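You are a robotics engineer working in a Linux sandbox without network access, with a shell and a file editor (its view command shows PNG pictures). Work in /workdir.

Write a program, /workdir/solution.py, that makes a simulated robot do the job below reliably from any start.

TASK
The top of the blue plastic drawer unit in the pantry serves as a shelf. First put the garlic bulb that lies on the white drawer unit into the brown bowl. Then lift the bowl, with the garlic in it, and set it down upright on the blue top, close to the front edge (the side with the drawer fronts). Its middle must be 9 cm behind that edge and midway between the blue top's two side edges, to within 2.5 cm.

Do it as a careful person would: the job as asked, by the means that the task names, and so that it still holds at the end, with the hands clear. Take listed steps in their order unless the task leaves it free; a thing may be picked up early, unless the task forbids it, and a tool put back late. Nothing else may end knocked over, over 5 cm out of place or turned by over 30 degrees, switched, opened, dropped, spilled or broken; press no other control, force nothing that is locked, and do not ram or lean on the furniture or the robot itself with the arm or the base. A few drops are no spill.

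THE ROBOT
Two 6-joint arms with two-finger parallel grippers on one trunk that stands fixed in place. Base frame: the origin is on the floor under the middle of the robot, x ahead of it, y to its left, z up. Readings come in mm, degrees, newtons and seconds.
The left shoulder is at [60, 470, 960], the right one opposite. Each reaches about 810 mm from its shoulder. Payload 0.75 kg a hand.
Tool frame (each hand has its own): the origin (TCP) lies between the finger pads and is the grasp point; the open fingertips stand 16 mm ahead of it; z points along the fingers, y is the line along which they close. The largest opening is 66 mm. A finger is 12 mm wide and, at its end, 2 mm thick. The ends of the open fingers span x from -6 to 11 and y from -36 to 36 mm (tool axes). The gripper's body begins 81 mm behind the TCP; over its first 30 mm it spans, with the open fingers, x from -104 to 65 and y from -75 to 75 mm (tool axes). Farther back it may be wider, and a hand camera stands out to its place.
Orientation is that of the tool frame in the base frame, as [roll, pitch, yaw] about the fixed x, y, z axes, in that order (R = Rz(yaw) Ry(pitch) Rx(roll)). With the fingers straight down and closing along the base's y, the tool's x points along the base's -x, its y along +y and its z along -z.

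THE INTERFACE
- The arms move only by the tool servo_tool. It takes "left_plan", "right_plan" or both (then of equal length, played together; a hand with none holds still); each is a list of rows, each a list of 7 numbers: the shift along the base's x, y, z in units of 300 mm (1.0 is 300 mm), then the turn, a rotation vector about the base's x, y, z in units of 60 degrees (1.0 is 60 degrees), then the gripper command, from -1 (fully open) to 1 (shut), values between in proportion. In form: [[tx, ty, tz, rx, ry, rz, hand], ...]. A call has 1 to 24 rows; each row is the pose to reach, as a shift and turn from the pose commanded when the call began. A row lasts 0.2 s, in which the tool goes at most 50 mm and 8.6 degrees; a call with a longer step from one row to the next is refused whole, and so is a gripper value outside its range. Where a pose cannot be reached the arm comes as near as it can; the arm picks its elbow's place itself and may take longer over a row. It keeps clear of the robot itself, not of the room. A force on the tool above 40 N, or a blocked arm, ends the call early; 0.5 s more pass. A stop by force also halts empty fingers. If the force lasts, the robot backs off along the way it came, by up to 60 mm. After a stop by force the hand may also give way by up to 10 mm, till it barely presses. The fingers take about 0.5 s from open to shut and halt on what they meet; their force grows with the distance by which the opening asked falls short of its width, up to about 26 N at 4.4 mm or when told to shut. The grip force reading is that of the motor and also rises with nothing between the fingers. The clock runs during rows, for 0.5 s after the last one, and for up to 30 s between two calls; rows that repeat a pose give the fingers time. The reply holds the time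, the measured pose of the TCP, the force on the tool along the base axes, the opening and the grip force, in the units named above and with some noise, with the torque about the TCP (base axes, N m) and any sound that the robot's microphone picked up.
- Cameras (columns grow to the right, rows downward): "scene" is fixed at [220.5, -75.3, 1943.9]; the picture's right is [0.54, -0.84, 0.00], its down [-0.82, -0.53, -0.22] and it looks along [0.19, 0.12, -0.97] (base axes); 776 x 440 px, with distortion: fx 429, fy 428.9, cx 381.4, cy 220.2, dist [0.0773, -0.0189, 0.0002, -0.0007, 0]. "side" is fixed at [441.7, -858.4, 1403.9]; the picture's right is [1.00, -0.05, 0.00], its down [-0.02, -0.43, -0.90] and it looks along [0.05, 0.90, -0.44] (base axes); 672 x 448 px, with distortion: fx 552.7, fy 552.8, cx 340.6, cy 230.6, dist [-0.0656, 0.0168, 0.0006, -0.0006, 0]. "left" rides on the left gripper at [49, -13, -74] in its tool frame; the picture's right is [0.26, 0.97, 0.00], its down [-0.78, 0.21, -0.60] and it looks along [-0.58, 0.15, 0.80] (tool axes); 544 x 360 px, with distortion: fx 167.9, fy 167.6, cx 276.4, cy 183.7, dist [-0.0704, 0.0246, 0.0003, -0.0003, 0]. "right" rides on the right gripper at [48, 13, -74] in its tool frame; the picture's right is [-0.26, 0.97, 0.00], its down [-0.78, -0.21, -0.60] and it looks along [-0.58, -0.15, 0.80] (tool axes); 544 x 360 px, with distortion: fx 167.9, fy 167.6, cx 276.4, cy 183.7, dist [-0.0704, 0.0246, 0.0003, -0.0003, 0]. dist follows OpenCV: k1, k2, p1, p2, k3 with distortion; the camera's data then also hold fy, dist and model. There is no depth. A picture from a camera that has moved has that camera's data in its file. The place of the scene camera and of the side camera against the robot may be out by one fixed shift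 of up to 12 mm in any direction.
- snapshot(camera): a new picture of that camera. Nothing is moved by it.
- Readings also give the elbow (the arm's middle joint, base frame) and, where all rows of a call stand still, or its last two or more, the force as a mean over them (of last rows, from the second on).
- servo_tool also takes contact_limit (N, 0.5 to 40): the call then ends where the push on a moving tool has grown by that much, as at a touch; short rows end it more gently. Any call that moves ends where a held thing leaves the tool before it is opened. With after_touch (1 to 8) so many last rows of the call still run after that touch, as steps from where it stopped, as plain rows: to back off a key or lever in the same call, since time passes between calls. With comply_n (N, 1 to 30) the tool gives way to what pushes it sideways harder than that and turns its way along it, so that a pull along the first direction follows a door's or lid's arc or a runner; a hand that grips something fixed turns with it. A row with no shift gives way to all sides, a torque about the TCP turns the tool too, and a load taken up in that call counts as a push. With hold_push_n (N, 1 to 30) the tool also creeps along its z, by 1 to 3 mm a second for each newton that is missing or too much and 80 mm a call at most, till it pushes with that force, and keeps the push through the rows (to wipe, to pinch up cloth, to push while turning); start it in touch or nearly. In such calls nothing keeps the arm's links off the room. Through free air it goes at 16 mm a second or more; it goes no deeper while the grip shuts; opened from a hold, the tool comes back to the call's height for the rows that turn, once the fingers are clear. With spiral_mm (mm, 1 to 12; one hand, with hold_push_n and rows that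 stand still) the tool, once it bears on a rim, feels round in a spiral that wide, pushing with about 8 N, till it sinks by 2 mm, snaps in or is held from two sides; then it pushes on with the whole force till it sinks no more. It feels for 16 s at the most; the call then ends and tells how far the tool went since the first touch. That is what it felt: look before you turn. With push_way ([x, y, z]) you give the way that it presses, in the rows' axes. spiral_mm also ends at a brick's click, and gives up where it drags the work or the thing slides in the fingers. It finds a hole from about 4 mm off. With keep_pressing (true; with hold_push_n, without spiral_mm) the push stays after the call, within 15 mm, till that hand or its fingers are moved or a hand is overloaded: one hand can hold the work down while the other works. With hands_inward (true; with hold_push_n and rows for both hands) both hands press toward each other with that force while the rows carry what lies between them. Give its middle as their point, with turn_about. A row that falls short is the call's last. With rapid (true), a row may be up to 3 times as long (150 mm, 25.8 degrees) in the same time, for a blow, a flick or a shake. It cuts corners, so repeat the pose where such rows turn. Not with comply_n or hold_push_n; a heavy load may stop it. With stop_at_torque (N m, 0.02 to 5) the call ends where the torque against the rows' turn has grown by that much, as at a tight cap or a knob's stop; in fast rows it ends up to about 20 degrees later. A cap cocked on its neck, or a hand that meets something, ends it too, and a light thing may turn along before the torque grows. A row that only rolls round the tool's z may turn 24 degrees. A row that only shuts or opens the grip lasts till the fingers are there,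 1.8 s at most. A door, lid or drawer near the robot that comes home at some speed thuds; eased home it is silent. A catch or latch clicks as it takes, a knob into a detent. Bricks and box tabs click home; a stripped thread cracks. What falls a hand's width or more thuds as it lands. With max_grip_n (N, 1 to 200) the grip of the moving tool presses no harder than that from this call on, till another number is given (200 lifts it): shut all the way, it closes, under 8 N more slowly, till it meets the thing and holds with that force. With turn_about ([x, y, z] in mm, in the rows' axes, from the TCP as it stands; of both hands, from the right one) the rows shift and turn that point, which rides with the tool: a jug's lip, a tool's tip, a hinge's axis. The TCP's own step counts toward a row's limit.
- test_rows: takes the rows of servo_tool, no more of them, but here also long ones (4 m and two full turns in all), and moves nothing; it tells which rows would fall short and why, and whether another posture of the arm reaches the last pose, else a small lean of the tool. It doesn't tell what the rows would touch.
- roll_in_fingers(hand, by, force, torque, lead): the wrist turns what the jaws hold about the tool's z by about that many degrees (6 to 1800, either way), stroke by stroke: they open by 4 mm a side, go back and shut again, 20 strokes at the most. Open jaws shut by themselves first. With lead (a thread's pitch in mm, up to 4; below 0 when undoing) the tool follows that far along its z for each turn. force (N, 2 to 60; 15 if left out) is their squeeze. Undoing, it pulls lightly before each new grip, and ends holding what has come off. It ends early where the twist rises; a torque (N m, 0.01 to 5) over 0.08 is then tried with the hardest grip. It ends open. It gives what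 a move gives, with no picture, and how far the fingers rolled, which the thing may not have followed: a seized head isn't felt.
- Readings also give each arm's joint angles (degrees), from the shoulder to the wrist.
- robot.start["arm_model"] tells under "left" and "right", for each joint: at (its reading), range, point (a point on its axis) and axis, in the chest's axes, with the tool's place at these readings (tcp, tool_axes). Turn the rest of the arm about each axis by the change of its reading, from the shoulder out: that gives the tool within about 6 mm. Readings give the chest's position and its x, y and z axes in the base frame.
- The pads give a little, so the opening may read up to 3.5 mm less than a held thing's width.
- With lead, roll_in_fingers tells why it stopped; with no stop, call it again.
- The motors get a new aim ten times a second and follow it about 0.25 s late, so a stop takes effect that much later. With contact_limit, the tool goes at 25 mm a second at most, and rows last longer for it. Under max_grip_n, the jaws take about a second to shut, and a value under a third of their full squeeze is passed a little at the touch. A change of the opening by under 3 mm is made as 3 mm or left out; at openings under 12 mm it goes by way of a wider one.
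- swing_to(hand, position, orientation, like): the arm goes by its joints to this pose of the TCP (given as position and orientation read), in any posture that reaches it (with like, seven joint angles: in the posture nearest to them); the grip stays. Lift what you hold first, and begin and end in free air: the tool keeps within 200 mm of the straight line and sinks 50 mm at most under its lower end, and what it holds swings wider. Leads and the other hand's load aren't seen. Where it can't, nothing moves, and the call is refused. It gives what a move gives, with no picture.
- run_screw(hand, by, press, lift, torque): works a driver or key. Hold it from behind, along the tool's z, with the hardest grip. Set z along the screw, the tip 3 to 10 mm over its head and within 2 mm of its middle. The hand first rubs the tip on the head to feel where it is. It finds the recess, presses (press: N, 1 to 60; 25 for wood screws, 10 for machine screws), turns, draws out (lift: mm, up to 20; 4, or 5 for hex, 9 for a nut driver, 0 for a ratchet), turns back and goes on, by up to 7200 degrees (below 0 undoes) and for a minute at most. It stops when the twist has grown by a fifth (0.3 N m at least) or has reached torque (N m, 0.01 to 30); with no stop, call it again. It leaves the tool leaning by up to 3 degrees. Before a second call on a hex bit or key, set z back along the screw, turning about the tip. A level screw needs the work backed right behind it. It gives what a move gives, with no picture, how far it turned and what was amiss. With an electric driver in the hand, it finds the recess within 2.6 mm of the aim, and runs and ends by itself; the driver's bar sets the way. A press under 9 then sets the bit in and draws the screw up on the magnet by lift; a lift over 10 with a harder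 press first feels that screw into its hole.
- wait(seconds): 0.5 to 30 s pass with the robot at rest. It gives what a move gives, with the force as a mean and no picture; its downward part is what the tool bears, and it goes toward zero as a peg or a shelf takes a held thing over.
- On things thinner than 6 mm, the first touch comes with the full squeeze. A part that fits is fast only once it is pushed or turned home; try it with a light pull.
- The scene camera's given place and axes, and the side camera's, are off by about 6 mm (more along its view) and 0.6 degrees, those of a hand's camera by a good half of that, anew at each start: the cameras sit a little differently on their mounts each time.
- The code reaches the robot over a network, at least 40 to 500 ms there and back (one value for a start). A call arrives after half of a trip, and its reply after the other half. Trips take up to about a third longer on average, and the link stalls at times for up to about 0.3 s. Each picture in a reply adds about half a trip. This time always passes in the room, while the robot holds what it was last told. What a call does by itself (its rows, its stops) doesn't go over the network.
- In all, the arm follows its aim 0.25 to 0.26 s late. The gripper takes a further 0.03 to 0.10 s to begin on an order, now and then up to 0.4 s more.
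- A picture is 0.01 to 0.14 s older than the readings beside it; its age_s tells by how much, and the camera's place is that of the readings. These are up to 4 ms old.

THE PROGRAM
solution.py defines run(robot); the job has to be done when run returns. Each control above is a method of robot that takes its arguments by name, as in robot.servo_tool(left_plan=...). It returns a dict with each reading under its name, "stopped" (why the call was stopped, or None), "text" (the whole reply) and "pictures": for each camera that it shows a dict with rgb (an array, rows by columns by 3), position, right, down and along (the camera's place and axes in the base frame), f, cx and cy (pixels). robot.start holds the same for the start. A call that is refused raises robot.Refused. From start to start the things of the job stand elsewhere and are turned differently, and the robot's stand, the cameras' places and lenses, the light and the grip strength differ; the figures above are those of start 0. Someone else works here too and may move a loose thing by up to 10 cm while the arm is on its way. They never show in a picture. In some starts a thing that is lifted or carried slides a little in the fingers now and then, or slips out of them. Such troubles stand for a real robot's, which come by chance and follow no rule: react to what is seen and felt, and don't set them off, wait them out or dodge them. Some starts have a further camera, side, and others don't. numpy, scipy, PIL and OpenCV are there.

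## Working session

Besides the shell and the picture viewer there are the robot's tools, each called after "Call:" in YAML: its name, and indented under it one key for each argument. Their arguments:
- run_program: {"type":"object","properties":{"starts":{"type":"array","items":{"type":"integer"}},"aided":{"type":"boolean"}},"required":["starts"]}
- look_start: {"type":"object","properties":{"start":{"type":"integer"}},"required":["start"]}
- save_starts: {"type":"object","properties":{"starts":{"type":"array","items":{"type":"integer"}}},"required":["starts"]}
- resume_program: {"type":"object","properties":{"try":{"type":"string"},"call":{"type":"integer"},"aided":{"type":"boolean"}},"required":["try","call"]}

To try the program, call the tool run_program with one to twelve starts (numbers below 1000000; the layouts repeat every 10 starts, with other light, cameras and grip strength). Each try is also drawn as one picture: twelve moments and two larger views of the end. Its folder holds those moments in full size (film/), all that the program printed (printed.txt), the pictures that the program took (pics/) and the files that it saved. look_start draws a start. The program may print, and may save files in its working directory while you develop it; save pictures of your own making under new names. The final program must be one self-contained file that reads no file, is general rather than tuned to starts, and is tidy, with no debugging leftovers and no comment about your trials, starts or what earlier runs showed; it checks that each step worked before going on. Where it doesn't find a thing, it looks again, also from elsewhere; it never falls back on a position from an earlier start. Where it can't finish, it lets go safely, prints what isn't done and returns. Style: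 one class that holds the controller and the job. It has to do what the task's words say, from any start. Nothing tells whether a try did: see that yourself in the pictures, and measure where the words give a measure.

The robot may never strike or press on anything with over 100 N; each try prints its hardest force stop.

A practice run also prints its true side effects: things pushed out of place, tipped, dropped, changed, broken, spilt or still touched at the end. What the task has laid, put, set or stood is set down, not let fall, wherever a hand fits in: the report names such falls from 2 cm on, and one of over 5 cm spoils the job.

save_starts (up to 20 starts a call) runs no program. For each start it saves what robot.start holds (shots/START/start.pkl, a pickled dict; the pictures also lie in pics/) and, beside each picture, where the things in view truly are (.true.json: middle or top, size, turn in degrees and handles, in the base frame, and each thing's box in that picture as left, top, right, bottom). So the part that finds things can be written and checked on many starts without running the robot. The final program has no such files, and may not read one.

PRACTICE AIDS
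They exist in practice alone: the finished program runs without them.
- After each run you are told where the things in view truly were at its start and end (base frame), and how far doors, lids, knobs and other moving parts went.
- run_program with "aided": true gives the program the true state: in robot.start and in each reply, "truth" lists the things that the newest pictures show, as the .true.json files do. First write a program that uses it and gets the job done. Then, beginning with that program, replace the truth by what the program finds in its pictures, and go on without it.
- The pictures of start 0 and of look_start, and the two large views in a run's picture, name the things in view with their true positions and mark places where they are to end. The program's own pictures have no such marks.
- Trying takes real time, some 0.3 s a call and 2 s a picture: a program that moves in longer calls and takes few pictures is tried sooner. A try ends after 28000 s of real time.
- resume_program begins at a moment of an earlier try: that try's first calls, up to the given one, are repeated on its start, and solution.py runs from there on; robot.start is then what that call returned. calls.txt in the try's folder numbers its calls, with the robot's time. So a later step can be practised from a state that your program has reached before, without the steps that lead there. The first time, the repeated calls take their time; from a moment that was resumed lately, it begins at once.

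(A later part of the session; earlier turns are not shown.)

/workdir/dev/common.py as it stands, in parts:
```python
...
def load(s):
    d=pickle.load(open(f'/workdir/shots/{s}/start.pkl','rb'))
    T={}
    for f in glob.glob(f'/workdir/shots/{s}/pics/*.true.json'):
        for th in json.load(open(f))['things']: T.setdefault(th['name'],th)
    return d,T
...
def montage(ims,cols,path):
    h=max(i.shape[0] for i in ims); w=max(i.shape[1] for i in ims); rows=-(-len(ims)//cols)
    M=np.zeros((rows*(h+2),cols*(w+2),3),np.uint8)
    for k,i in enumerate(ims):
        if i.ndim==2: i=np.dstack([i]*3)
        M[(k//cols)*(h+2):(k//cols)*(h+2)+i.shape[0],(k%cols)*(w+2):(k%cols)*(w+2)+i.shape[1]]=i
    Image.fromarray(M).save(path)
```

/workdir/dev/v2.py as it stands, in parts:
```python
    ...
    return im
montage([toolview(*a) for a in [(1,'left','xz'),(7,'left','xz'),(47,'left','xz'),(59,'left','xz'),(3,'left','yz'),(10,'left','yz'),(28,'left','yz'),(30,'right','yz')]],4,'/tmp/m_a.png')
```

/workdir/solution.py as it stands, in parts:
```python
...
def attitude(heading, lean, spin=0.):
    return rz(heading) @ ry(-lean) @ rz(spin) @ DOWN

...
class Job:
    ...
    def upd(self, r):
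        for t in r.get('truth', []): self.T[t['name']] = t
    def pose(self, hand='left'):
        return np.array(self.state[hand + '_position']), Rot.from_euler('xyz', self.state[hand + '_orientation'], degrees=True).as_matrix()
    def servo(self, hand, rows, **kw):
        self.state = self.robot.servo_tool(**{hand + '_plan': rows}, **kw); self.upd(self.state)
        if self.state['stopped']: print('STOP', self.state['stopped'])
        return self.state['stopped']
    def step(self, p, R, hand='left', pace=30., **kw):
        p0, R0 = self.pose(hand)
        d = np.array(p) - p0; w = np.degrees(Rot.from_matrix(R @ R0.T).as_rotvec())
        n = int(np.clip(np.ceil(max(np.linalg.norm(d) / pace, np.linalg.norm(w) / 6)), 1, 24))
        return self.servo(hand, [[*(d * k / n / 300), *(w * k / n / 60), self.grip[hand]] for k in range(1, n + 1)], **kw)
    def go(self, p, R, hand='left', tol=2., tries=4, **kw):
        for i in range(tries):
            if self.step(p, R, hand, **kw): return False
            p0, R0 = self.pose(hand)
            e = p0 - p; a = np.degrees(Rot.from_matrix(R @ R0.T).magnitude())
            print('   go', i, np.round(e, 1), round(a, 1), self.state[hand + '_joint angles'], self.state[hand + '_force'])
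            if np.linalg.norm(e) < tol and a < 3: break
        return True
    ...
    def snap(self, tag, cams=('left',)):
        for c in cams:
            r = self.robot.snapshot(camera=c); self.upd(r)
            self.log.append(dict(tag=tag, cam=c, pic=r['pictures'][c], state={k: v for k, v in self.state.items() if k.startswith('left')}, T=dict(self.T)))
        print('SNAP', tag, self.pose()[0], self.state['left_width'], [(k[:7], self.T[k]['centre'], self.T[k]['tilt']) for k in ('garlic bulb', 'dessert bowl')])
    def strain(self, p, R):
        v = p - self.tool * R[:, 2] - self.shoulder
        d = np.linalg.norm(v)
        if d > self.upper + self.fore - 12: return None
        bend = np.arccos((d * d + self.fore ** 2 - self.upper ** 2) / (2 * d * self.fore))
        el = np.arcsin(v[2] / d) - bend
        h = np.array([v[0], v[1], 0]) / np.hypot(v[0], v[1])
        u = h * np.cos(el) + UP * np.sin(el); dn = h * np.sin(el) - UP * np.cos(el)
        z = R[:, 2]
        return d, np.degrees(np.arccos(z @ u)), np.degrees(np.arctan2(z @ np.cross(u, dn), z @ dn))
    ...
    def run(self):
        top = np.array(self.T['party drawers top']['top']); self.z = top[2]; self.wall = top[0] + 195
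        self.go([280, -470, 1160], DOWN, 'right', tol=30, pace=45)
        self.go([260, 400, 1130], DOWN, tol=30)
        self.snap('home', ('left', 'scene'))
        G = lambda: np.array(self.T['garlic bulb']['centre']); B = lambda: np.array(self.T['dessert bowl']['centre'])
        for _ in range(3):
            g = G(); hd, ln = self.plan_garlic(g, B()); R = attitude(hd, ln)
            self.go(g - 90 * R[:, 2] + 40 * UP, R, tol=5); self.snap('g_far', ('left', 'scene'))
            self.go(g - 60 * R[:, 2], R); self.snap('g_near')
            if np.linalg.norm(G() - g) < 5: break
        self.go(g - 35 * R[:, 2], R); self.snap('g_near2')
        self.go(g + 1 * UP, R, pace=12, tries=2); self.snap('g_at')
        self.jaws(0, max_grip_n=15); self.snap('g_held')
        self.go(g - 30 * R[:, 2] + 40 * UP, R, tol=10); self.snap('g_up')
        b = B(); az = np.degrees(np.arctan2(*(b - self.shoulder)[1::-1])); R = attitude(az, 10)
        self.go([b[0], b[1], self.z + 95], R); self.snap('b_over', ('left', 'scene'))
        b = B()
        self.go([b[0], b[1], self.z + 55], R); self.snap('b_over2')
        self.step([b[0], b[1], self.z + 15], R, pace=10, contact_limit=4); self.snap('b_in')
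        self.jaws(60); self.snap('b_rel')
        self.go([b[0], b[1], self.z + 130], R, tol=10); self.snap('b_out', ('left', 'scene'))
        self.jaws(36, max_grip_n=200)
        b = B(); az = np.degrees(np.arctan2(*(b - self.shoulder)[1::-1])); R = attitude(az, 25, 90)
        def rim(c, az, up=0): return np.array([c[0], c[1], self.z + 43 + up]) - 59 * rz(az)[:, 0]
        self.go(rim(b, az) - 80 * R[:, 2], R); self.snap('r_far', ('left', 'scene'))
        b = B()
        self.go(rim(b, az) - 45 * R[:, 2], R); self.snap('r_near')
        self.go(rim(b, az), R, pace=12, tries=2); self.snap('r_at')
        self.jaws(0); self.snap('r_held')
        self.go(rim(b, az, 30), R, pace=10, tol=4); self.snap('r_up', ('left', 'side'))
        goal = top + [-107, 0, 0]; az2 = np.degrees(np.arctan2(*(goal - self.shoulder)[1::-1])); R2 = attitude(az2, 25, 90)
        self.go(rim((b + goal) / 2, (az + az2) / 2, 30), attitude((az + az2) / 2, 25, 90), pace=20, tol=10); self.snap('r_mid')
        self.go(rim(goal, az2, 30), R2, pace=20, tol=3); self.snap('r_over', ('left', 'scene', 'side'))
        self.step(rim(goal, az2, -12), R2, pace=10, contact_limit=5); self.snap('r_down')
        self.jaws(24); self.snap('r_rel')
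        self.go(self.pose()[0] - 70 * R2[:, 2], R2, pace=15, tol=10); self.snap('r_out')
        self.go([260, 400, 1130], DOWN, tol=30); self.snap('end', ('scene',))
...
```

Call:
run_program:
  starts: [8,2]
  aided: true

```text
start 8: the program ran to its end; ended at 87 s after 78 calls; force stops 0; side effects: garlic bulb was let fall 2 cm into its place; picture: runs/005_start8/film.png
truly, at the start (base frame, mm): garlic bulb middle [660.0, 191.0, 898.0], turned -159.0 degrees; dessert bowl middle [403.0, 265.0, 907.0], turned -109.0 degrees; party drawers top top [495.0, -70.0, 880.0], turned -90.0 degrees; top party drawers party drawer middle [487.0, -70.0, 729.0], slid to 0.0 (shut 0.0, open 304.0); jelly powder box middle [491.0, -171.0, 708.0], turned -96.0 degrees
truly, at the end (base frame, mm): garlic bulb middle [382.0, -58.0, 902.0], turned 144.0 degrees; dessert bowl middle [389.0, -70.0, 907.0], turned -136.0 degrees; party drawers top top [495.0, -70.0, 880.0], turned -90.0 degrees
truly, parts that move: top party drawers party drawer slides from 0 (shut) to 304 (open) mm: 0 at the start, 0 to 0 on the way, 0 at the end; top drawer tower drawer slides from 0 (shut) to 304 (open) mm: -0 at the start, -0 to -0 on the way, -0 at the end; second drawer tower drawer slides from 0 (shut) to 304 (open) mm: 0 at the start, 0 to 0 on the way, 0 at the end; second party drawers party drawer slides from 0 (shut) to 304 (open) mm: 0 at the start, 0 to 0 on the way, 0 at the end
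[334.2 306.2 961.6] 35.7 [('garlic ', [392.0, 271.0, 902.0], 0), ('dessert', [402.0, 266.0, 907.0], 0)]
   go 0 [ 2.4 -1.5  7.6] 1.0 [30.9, -11.5, 0.0, 132.8, -0.1, 32.7, 90.2] [1.6, 0.6, 7.3]
   go 1 [ 0.5 -1.6  0. ] 0.5 [30.9, -10.7, 0.0, 133.5, 0.5, 32.0, 89.3] [1.6, -1.0, 7.7]
SNAP r_at [351.8 294.6 923. ] 35.7 [('garlic ', [392.0, 271.0, 902.0], 0), ('dessert', [402.0, 266.0, 907.0], 0)]
jaws 0 2.7 31.7
SNAP r_held [351.5 294.7 922. ] 2.7 [('garlic ', [394.0, 271.0, 903.0], 0), ('dessert', [402.0, 266.0, 907.0], 0)]
   go 0 [ -5.4   2.5 -16.7] 2.6 [30.8, -12.2, 0.0, 131.1, 0.5, 38.8, 89.3] [-0.1, -1.4, -12.1]
   go 1 [1.2 0.7 0.2] 0.4 [30.8, -13.8, 0.0, 129.7, -0.5, 39.3, 90.6] [2.5, 0.5, -11.7]
SNAP r_up [352.5 296.9 953.2] 2.7 [('garlic ', [396.0, 274.0, 935.0], 1), ('dessert', [404.0, 269.0, 939.0], 1)]
   go 0 [1.6 1.1 9. ] 1.6 [49.0, 3.1, 0.0, 109.6, -2.8, 40.8, 96.1] [-9.4, 12.4, -3.0]
SNAP r_mid [354.7 140.7 962. ] 2.7 [('garlic ', [391.0, 105.0, 945.0], 2), ('dessert', [398.0, 98.0, 950.0], 2)]
   go 0 [ 2.3 -0.4 -2.7] 0.3 [58.6, 28.9, 0.0, 73.1, -0.1, 53.3, 90.0] [-12.4, 20.5, -4.0]
   go 1 [ 1.5 -1.1 -2.7] 0.2 [58.7, 28.9, 0.0, 73.0, -0.1, 53.3, 89.9] [-3.6, 7.5, -1.4]
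   go 2 [-0.8 -2.4 -3.4] 0.6 [58.8, 28.9, 0.0, 73.1, 0.5, 53.2, 89.3] [7.0, -11.9, 3.5]
   go 3 [-1.  -0.7 -5.8] 0.5 [58.8, 28.9, 0.0, 73.6, 0.3, 53.0, 89.8] [9.9, -18.1, 1.6]
SNAP r_over [356.4 -20.3 947.2] 2.7 [('garlic ', [383.0, -62.0, 929.0], 0), ('dessert', [388.0, -71.0, 933.0], 0)]
STOP stopped in row 4 (left hand): the force on the tool changed by as much as was asked; the commanded pose now lies on the row's line, as far along as the tool got
SNAP r_down [356.9 -18.1 926.3] 2.7 [('garlic ', [383.0, -61.0, 909.0], 1), ('dessert', [388.0, -70.0, 914.0], 1)]
jaws 24 23.5 0.1
SNAP r_rel [356.6 -17.6 926. ] 23.5 [('garlic ', [382.0, -58.0, 902.0], 0), ('dessert', [389.0, -70.0, 907.0], 0)]
   go 0 [  1.2  -2.3 -12.5] 1.6 [58.8, 22.3, 0.0, 78.2, -0.2, 55.9, 90.4] [5.0, -11.0, -4.1]
   go 1 [-0.2 -1.1  1.5] 0.3 [58.8, 20.8, 0.0, 78.2, 0.0, 56.2, 89.9] [7.9, -14.5, -1.3]
SNAP r_out [341.    6.6 990.9] 23.5 [('garlic ', [382.0, -58.0, 902.0], 0), ('dessert', [389.0, -70.0, 907.0], 0)]
   go 0 [ 3.8 -1.  17.1] 3.5 [16.1, -24.0, 0.0, 96.9, 3.5, 108.1, 17.3] [1.8, -0.9, -8.5]
   go 1 [0.4 1.4 5.6] 0.7 [19.1, -26.2, 0.0, 100.8, -0.3, 105.0, 18.6] [11.2, -2.7, 10.8]
SNAP end [ 260.4  401.4 1135.6] 23.5 [('garlic ', [382.0, -58.0, 902.0], 0), ('dessert', [389.0, -70.0, 907.0], 0)]

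start 2: the program ran to its end; ended at 100 s after 79 calls; force stops 0; side effects: dessert bowl was let fall 2 cm into its place; picture: runs/005_start2/film.png
truly, at the start (base frame, mm): garlic bulb middle [521.0, 219.0, 898.0], turned -132.0 degrees; dessert bowl middle [405.0, 261.0, 907.0], turned -89.0 degrees; party drawers top top [495.0, -120.0, 880.0], turned -90.0 degrees; milk powder tin middle [417.0, 224.0, 725.0], turned 106.0 degrees; top drawer tower drawer middle [487.0, 300.0, 729.0], slid to -0.0 (shut 0.0, open 304.0); top party drawers party drawer middle [487.0, -120.0, 729.0], slid to 0.0 (shut 0.0, open 304.0); milk powder tin middle [566.0, 375.0, 725.0], turned 94.0 degrees
truly, at the end (base frame, mm): garlic bulb middle [389.0, -127.0, 902.0], turned 167.0 degrees; dessert bowl middle [386.0, -125.0, 907.0], turned -124.0 degrees; party drawers top top [495.0, -120.0, 880.0], turned -90.0 degrees
truly, parts that move: top drawer tower drawer slides from 0 (shut) to 304 (open) mm: -0 at the start, -0 to -0 on the way, -0 at the end; top party drawers party drawer slides from 0 (shut) to 304 (open) mm: 0 at the start, 0 to 0 on the way, 0 at the end; second drawer tower drawer slides from 0 (shut) to 304 (open) mm: 0 at the start, 0 to 0 on the way, 0 at the end
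[31.6, -17.9, 0.0, 131.5, 0.1, 42.0, 89.8] [-7.3, 2.8, -5.9]
SNAP r_near [334.  301.1 962. ] 35.9 [('garlic ', [405.0, 262.0, 902.0], 0), ('dessert', [401.0, 260.0, 907.0], 0)]
   go 0 [ 4.  -1.4  6.8] 0.9 [31.4, -10.8, 0.0, 132.2, 0.3, 32.7, 89.6] [0.3, -2.1, 8.2]
   go 1 [ 0.2 -0.2  0.6] 0.3 [31.7, -10.5, 0.0, 133.1, -0.2, 32.1, 90.2] [2.2, -0.1, 8.3]
SNAP r_at [351.  290.7 923.6] 35.9 [('garlic ', [405.0, 262.0, 902.0], 0), ('dessert', [401.0, 260.0, 907.0], 0)]
jaws 0 3.4 29.1
SNAP r_held [350.8 290.9 922.4] 3.4 [('garlic ', [402.0, 257.0, 903.0], 1), ('dessert', [398.0, 257.0, 907.0], 1)]
   go 0 [ -4.9   2.9 -15.7] 2.3 [31.7, -12.0, 0.0, 130.7, 0.0, 38.6, 90.3] [0.4, -0.2, -11.8]
   go 1 [ 0.  -0.4 -0.1] 0.4 [31.6, -13.4, 0.0, 129.3, 0.3, 39.4, 89.5] [2.7, -2.2, -9.0]
SNAP r_up [350.8 290.5 952.9] 3.4 [('garlic ', [402.0, 256.0, 934.0], 1), ('dessert', [398.0, 256.0, 938.0], 1)]
   go 0 [2.6 2.1 9.5] 1.8 [51.2, 6.7, 0.0, 104.9, -3.6, 41.7, 97.1] [-10.6, 12.9, -4.8]
   go 1 [ 0.5 -0.8  0.7] 0.3 [51.6, 8.1, 0.0, 104.3, -3.3, 42.6, 96.9] [-7.8, 10.2, -3.0]
SNAP r_mid [354.2 111.8 953.7] 3.4 [('garlic ', [395.0, 66.0, 934.0], 1), ('dessert', [391.0, 67.0, 938.0], 1)]
   go 0 [ 0.2  0.8 -5.4] 0.7 [60.9, 38.6, 0.0, 56.8, 0.0, 60.1, 90.3] [-13.5, 23.5, -6.7]
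   go 1 [ 0.4 -0.7 -1.2] 0.4 [60.9, 38.8, 0.0, 55.6, 0.2, 60.9, 90.0] [-13.9, 25.6, -6.9]
SNAP r_over [359.7 -69.1 951.8] 3.4 [('garlic ', [388.0, -125.0, 933.0], 1), ('dessert', [384.0, -123.0, 938.0], 1)]
STOP stopped in row 2 (left hand): the force on the tool changed by as much as was asked; the commanded pose now lies on the row's line, as far along as the tool got
SNAP r_down [359.2 -69.3 950.3] 3.4 [('garlic ', [388.0, -124.0, 931.0], 1), ('dessert', [384.0, -122.0, 935.0], 1)]
jaws 24 24.4 0.0
SNAP r_rel [359.3 -69.6 950.6] 24.4 [('garlic ', [389.0, -127.0, 902.0], 0), ('dessert', [386.0, -125.0, 907.0], 0)]
   go 0 [  3.7  -5.4 -11.9] 1.5 [61.0, 33.2, 0.0, 55.5, -0.2, 67.8, 89.8] [9.3, -15.8, -0.8]
   go 1 [-1.2  0.   1.6] 0.2 [61.0, 30.2, 0.0, 58.4, 0.2, 66.4, 89.8] [14.6, -25.6, 5.5]
SNAP r_out [ 343.7  -43.7 1015.6] 24.4 [('garlic ', [389.0, -127.0, 902.0], 0), ('dessert', [386.0, -125.0, 907.0], 0)]
   go 0 [ 3.  -0.4 22. ] 3.1 [16.3, -24.1, 0.0, 96.0, 3.2, 108.8, 17.4] [3.6, -2.1, -6.0]
   go 1 [0.  2.2 4.7] 0.3 [18.7, -26.1, 0.0, 100.8, 0.1, 105.3, 18.3] [10.7, -3.7, 9.4]
SNAP end [ 260.   402.2 1134.7] 24.4 [('garlic ', [389.0, -127.0, 902.0], 0), ('dessert', [386.0, -125.0, 907.0], 0)]
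```

```bash
cd /workdir; ls runs/005_start8; head -48 runs/005_start8/printed.txt | cut -c1-170; cat > dev/vlog.py <<'E'
from common import *
import sys
L=pickle.load(open(f'/workdir/runs/{sys.argv[1]}/log.pkl','rb'))
cam=sys.argv[2]; tags=sys.argv[3].split(',') if len(sys.argv)>3 else None
ims=[]
for e in L:
    if e['cam']==cam and (tags is None or e['tag'] in tags):
        im=e['pic']['rgb'].copy(); cv2.putText(im,e['tag'],(3,15),0,.5,(255,255,0)); ims.append(im)
montage(ims,3 if cam=='left' else 2,'/tmp/m_a.png')
E
cd dev; python3 vlog.py 005_start8 left home,g_far,g_near,g_near2,g_at,g_held,g_up,b_over,b_in,b_out,r_far,r_near,r_at,r_up,r_over
```

```text
calls.txt
film
film.png
log.pkl
pics
printed.txt
solution.py
   go 0 [2.9 0.3 1.7] 1.6 [-1.0, -21.8, 0.0, 92.2, 1.2, 110.7, -0.8] [0.2, 1.2, -10.5]
   go 0 [ 1.4 -0.7  1.7] 0.7 [19.2, -25.3, 0.0, 100.9, 0.1, 105.2, 19.1] [9.9, -4.6, 10.0]
SNAP home [ 261.4  399.3 1131.7] 66.0 [('garlic ', [660.0, 191.0, 898.0], 0), ('dessert', [403.0, 265.0, 907.0], 0)]
plan (np.float64(13.607161209721735), np.float64(22.221825406948028), 0, 45, (np.float64(542.8702693099316), np.float64(37.33832643525096), np.float64(37.293283944525854)
   go 0 [-6.8  6.8 -7.4] 0.2 [35.0, 25.5, 0.0, 78.0, -36.3, 43.4, 54.2] [-15.7, 12.2, -1.4]
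   go 1 [ 1.8 -1.2  0.4] 0.4 [35.2, 27.3, 0.0, 73.6, -35.2, 45.2, 52.9] [-17.8, 13.4, -4.2]
SNAP g_far [ 598.2  189.8 1002. ] 66.0 [('garlic ', [660.0, 191.0, 898.0], 0), ('dessert', [403.0, 265.0, 907.0], 0)]
   go 0 [ 1.  -4.2  6.7] 1.0 [34.1, 33.6, 0.0, 73.9, -39.1, 38.8, 57.9] [2.6, -3.6, 6.2]
   go 1 [ 0.6 -0.3 -0.3] 0.2 [33.8, 33.9, 0.0, 74.3, -38.8, 38.8, 57.1] [3.1, -3.6, 5.2]
SNAP g_near [618.2 190.7 940.1] 66.0 [('garlic ', [660.0, 191.0, 898.0], 0), ('dessert', [403.0, 265.0, 907.0], 0)]
   go 0 [-4.   2.6 -6.1] 1.1 [32.8, 37.9, 0.0, 71.6, -38.5, 38.1, 56.5] [-19.0, 12.1, 0.5]
   go 1 [ 0.4 -0.8 -0.5] 0.3 [32.8, 38.3, 0.0, 70.1, -38.0, 38.2, 56.3] [-19.6, 11.9, 0.7]
SNAP g_near2 [635.7 190.2 922.2] 66.0 [('garlic ', [660.0, 191.0, 898.0], 0), ('dessert', [403.0, 265.0, 907.0], 0)]
   go 0 [-1.  0.  0.] 0.2 [31.4, 44.1, 0.0, 64.2, -37.3, 37.4, 54.2] [-20.6, 12.6, 1.8]
SNAP g_at [659. 191. 899.] 66.0 [('garlic ', [660.0, 191.0, 898.0], 0), ('dessert', [403.0, 265.0, 907.0], 0)]
jaws 0 43.9 15.2
SNAP g_held [660.9 190.7 899.3] 43.9 [('garlic ', [660.0, 185.0, 899.0], 1), ('dessert', [403.0, 265.0, 907.0], 0)]
   go 0 [  4.2  -0.2 -23.5] 1.8 [32.3, 39.3, 0.0, 64.9, -33.8, 42.5, 50.1] [21.8, -13.7, -3.2]
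   go 1 [ 0.  -0.4 -0.5] 0.1 [32.6, 36.6, 0.0, 66.0, -34.1, 42.7, 50.7] [22.7, -13.8, -1.8]
SNAP g_up [638.8 190.6 958.7] 43.9 [('garlic ', [638.0, 186.0, 959.0], 1), ('dessert', [403.0, 265.0, 907.0], 0)]
   go 0 [ 2.2 -2.4 19.7] 1.5 [30.6, 2.5, 0.0, 100.2, 0.9, 66.5, 0.3] [15.0, -9.8, 1.2]
   go 1 [-2.9  1.7  5.5] 0.7 [30.5, 2.5, 0.0, 103.0, 0.7, 64.6, -0.4] [12.0, -6.4, 3.3]
   go 2 [-0.4  1.4  4.5] 0.9 [31.0, 2.5, 0.0, 103.3, -0.5, 63.5, 0.3] [6.3, -1.8, 6.0]
   go 3 [-1.2  0.1  2.9] 0.7 [31.0, 2.7, 0.0, 103.3, -0.1, 63.4, -0.3] [-3.0, 2.7, 2.8]
SNAP b_over [401.8 265.1 977.9] 43.9 [('garlic ', [402.0, 264.0, 975.0], 35), ('dessert', [403.0, 265.0, 907.0], 0)]
   go 0 [ 1.2 -1.3  1.8] 0.1 [31.0, 6.1, 0.0, 107.2, -0.1, 56.8, 0.0] [1.9, -1.4, 6.0]
   go 1 [-0.4 -0.2 -2.3] 0.2 [30.9, 6.2, 0.0, 107.9, 0.0, 56.2, 0.0] [3.1, -3.7, 6.8]
   go 2 [-0.4  0.3 -2.6] 0.2 [30.9, 6.2, 0.0, 107.9, 0.0, 56.2, 0.0] [-0.8, -1.1, 1.3]
   go 3 [-0.8  0.2 -2.8] 0.3 [30.9, 6.2, 0.0, 107.9, 0.1, 56.2, 0.0] [4.7, -4.0, 2.3]
SNAP b_over2 [402.2 265.2 932.2] 43.9 [('garlic ', [402.0, 264.0, 929.0], 35), ('dessert', [403.0, 265.0, 907.0], 0)]
STOP stopped in row 2 (left hand): the force on the tool changed by as much as was asked; the commanded pose now lies on the row's line, as far along as the tool got
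SNAP b_in [401.2 265.6 930.3] 43.9 [('garlic ', [401.0, 265.0, 928.0], 35), ('dessert', [403.0, 265.0, 907.0], 0)]
jaws 60 59.8 0.1
SNAP b_rel [401.  265.4 930.3] 59.8 [('garlic ', [392.0, 271.0, 902.0], 0), ('dessert', [402.0, 266.0, 907.0], 0)]
   go 0 [  1.2  -0.3 -12.4] 1.7 [30.8, 3.6, 0.0, 98.0, 0.0, 70.2, -0.2] [-0.6, -0.2, -8.6]
   go 1 [ 0.8 -0.2  1.5] 0.2 [30.8, 2.1, 0.0, 97.4, 0.1, 70.6, -0.3] [0.1, -0.8, -10.2]
SNAP b_out [ 403.8  264.8 1011.5] 59.8 [('garlic ', [392.0, 271.0, 902.0], 0), ('dessert', [402.0, 266.0, 907.0], 0)]
jaws 36 35.7 0.1
   go 0 [ 2.   0.3 11.1] 3.3 [32.9, -23.1, 0.0, 126.5, -4.4, 53.7, 94.6] [13.6, -6.6, 3.7]
   go 1 [-0.5 -0.4  0.3] 0.4 [31.2, -24.0, 0.0, 129.8, -0.4, 49.4, 90.3] [10.9, -8.1, 3.9]
SNAP r_far [321.8 313.2 995.8] 35.7 [('garlic ', [392.0, 271.0, 902.0], 0), ('dessert', [402.0, 266.0, 907.0], 0)]
   go 0 [-1.9  1.3  8.5] 1.5 [30.7, -20.6, 0.0, 132.3, 0.2, 41.8, 89.8] [0.1, -1.5, 8.5]
   go 1 [-0.3  0.9 -2.4] 0.3 [30.7, -18.6, 0.0, 132.4, 0.1, 41.3, 89.9] [-1.4, 2.8, 4.9]
   go 2 [-0.7  1.1 -3.2] 0.3 [30.7, -18.5, 0.0, 132.4, 0.0, 41.4, 90.0] [-7.7, 5.1, -2.9]
   go 3 [-0.8  0.2 -2.2] 0.5 [30.8, -18.5, 0.0, 132.1, 0.2, 41.9, 89.6] [-5.9, 3.8, -2.9]
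SNAP r_near [334.2 306.2 961.6] 35.7 [('garlic ', [392.0, 271.0, 902.0], 0), ('dessert', [402.0, 266.0, 907.0], 0)]
   go 0 [ 2.4 -1.5  7.6] 1.0 [30.9, -11.5, 0.0, 132.8, -0.1, 32.7, 90.2] [1.6, 0.6, 7.3]
   go 1 [ 0.5 -1.6  0. ] 0.5 [30.9, -10.7, 0.0, 133.5, 0.5, 32.0, 89.3] [1.6, -1.0, 7.7]
```

View /tmp/m_a.png

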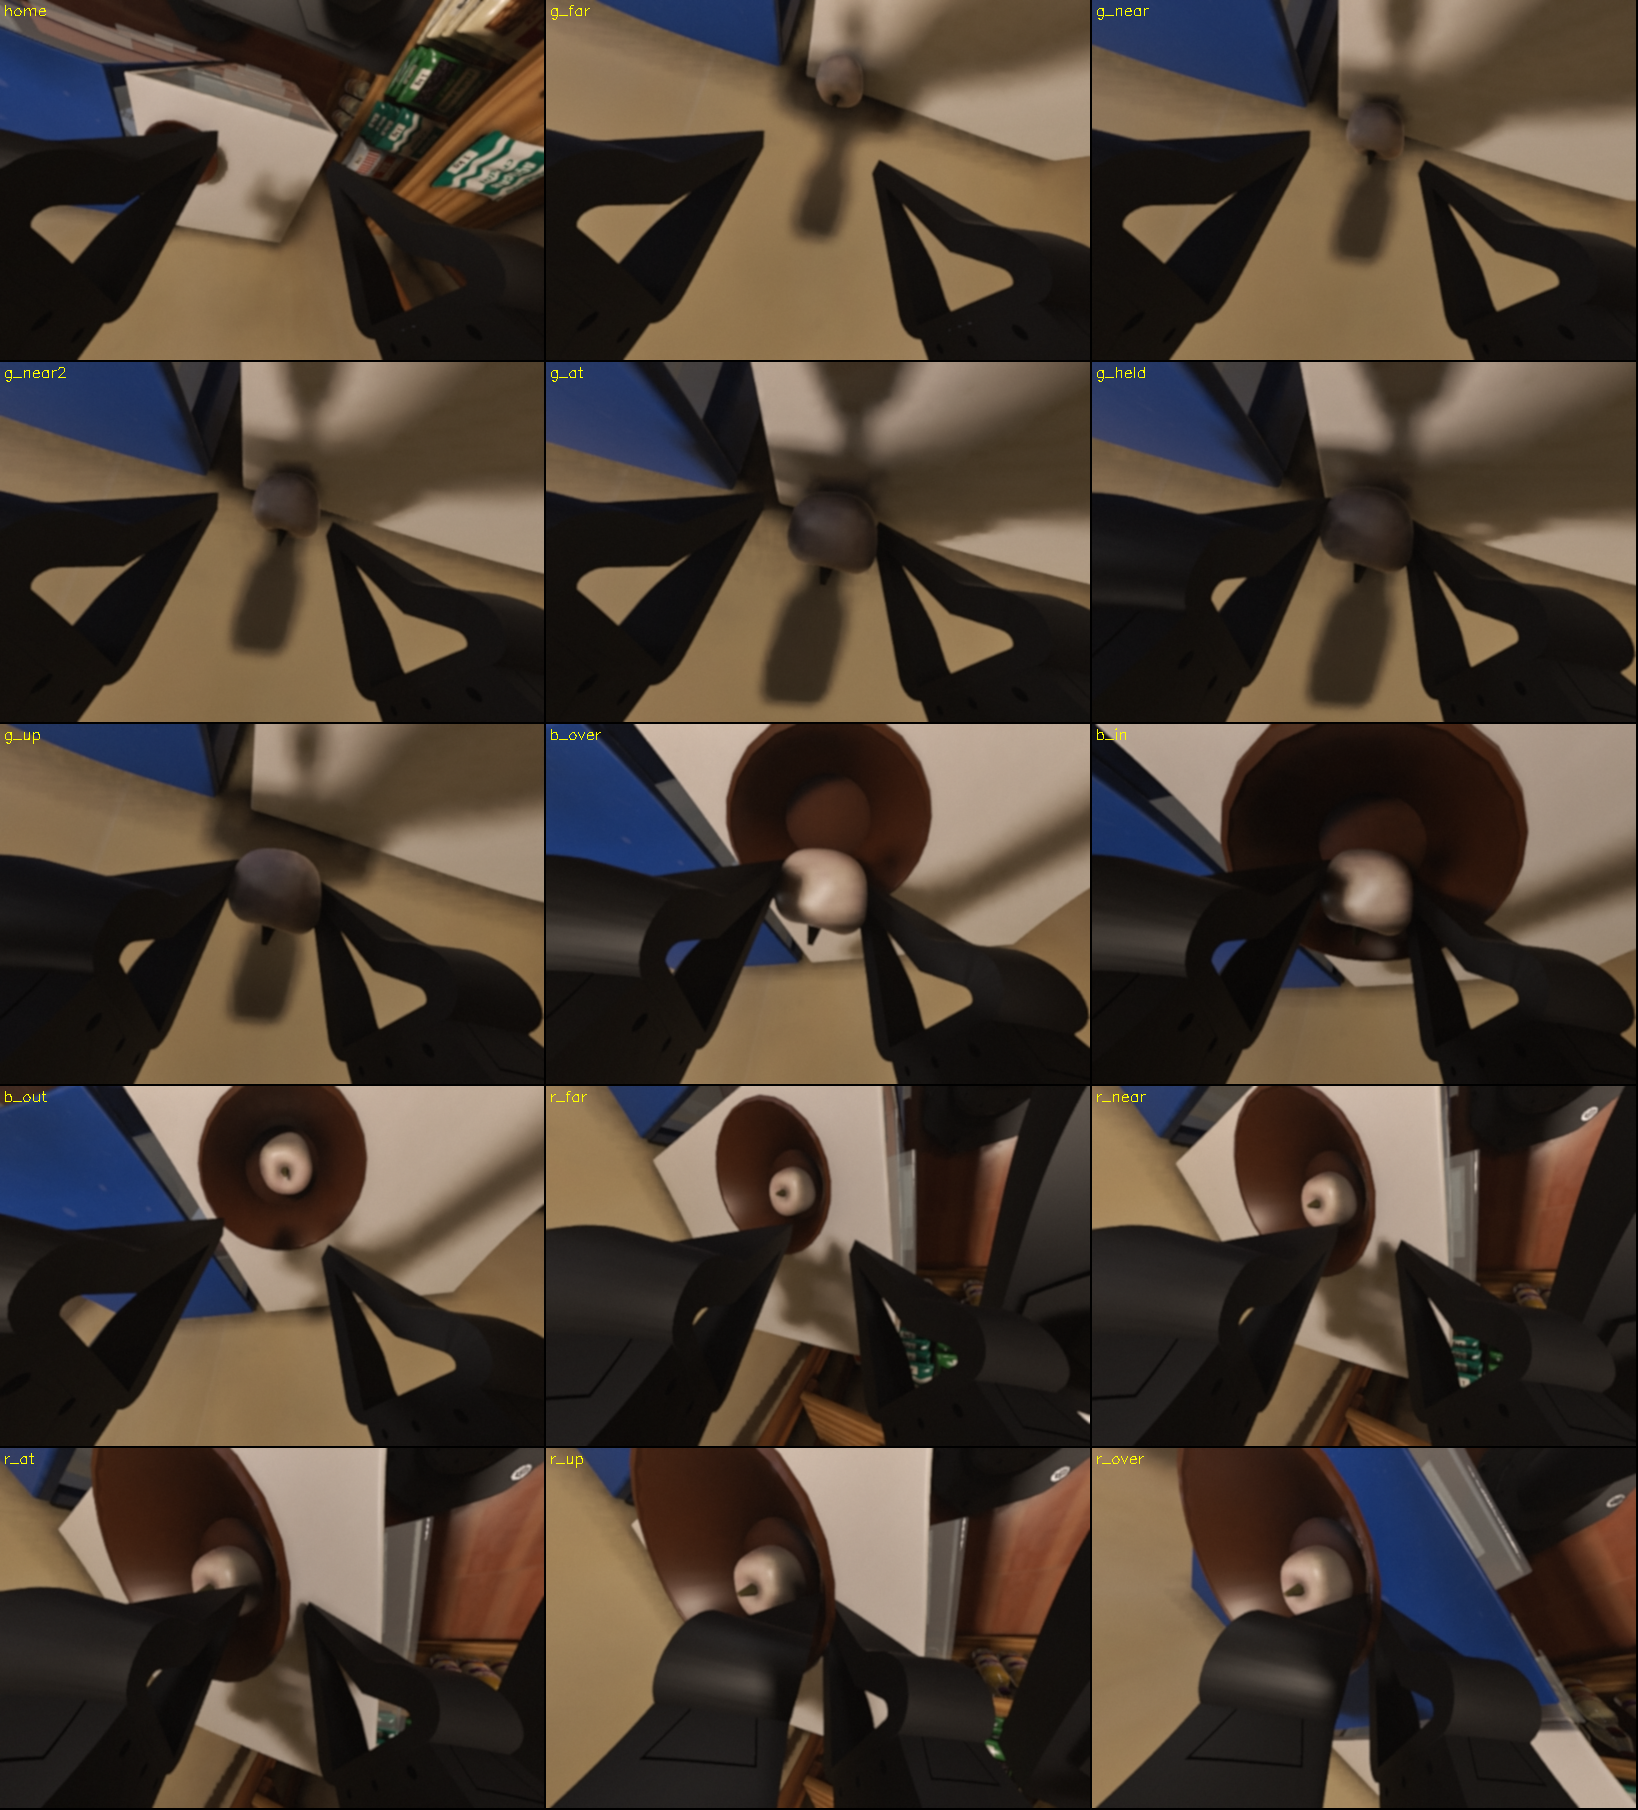

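```bash
cd /workdir; python3 - <<'E'
s=open('solution.py').read()
s=s.replace('''    def strain(self''','''    def lower(self, z_min, R, n=14):
        p0 = self.pose()[0]
        for i in range(n):
            p = self.pose()[0]
            if p[2] < z_min: break
            self.step([p0[0], p0[1], p[2] - 5], R)
            q = self.pose()[0]
            print('   lower', q, round(p[2] - q[2], 1), self.state['left_force'], self.state['left_width'], [(k[:7], self.T[k]['centre'], self.T[k]['tilt']) for k in ('garlic bulb', 'dessert bowl')])
            if p[2] - q[2] < 1.5 and i > 0 and last < 2.5: break
            last = p[2] - q[2]
    def strain(self''')
s=s.replace("self.step([b[0], b[1], self.z + 15], R, pace=10, contact_limit=4); self.snap('b_in')","self.step([b[0], b[1], self.z + 42], R); self.lower(self.z + 10, R); self.snap('b_in')")
s=s.replace("self.step(rim(goal, az2, -12), R2, pace=10, contact_limit=5); self.snap('r_down')","self.go(rim(goal, az2, 14), R2, tries=2, tol=5); self.lower(self.z + 25, R2); self.snap('r_down')")
s=s.replace("attitude(az, 25, 90)","attitude(az, 25, -90)").replace("attitude(az2, 25, 90)","attitude(az2, 25, -90)").replace("/ 2, 25, 90)","/ 2, 25, -90)")
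s=s.replace("tol=2., tries=4","tol=3., tries=3")
s=s.replace("""        self.go([b[0], b[1], self.z + 95], R); self.snap('b_over', ('left', 'scene'))
        b = B()
""","""        self.go([b[0], b[1], self.z + 95], R); self.snap('b_over', ('left', 'scene'))
        if np.linalg.norm(B() - b) > 5: b = B(); self.go([b[0], b[1], self.z + 95], R); self.snap('b_over')
""")
s=s.replace("self.snap('r_up', ('left', 'side'))","self.snap('r_up')").replace("('left', 'scene', 'side')","('left', 'scene')")
s=s.replace("self.state = self.robot.servo_tool(**{hand + '_plan': rows}, **kw); self.upd(self.state)","self.state = self.robot.servo_tool(**{hand + '_plan': rows}, **kw); self.upd(self.state)\n        self.log.append(dict(tag='servo', cam=None, hand=hand, rows=rows, state={k: v for k, v in self.state.items() if k.startswith('left') or k == 'clock'}, T=dict(self.T)))")
open('solution.py','w').write(s)
E
```

```text
(no output)
```

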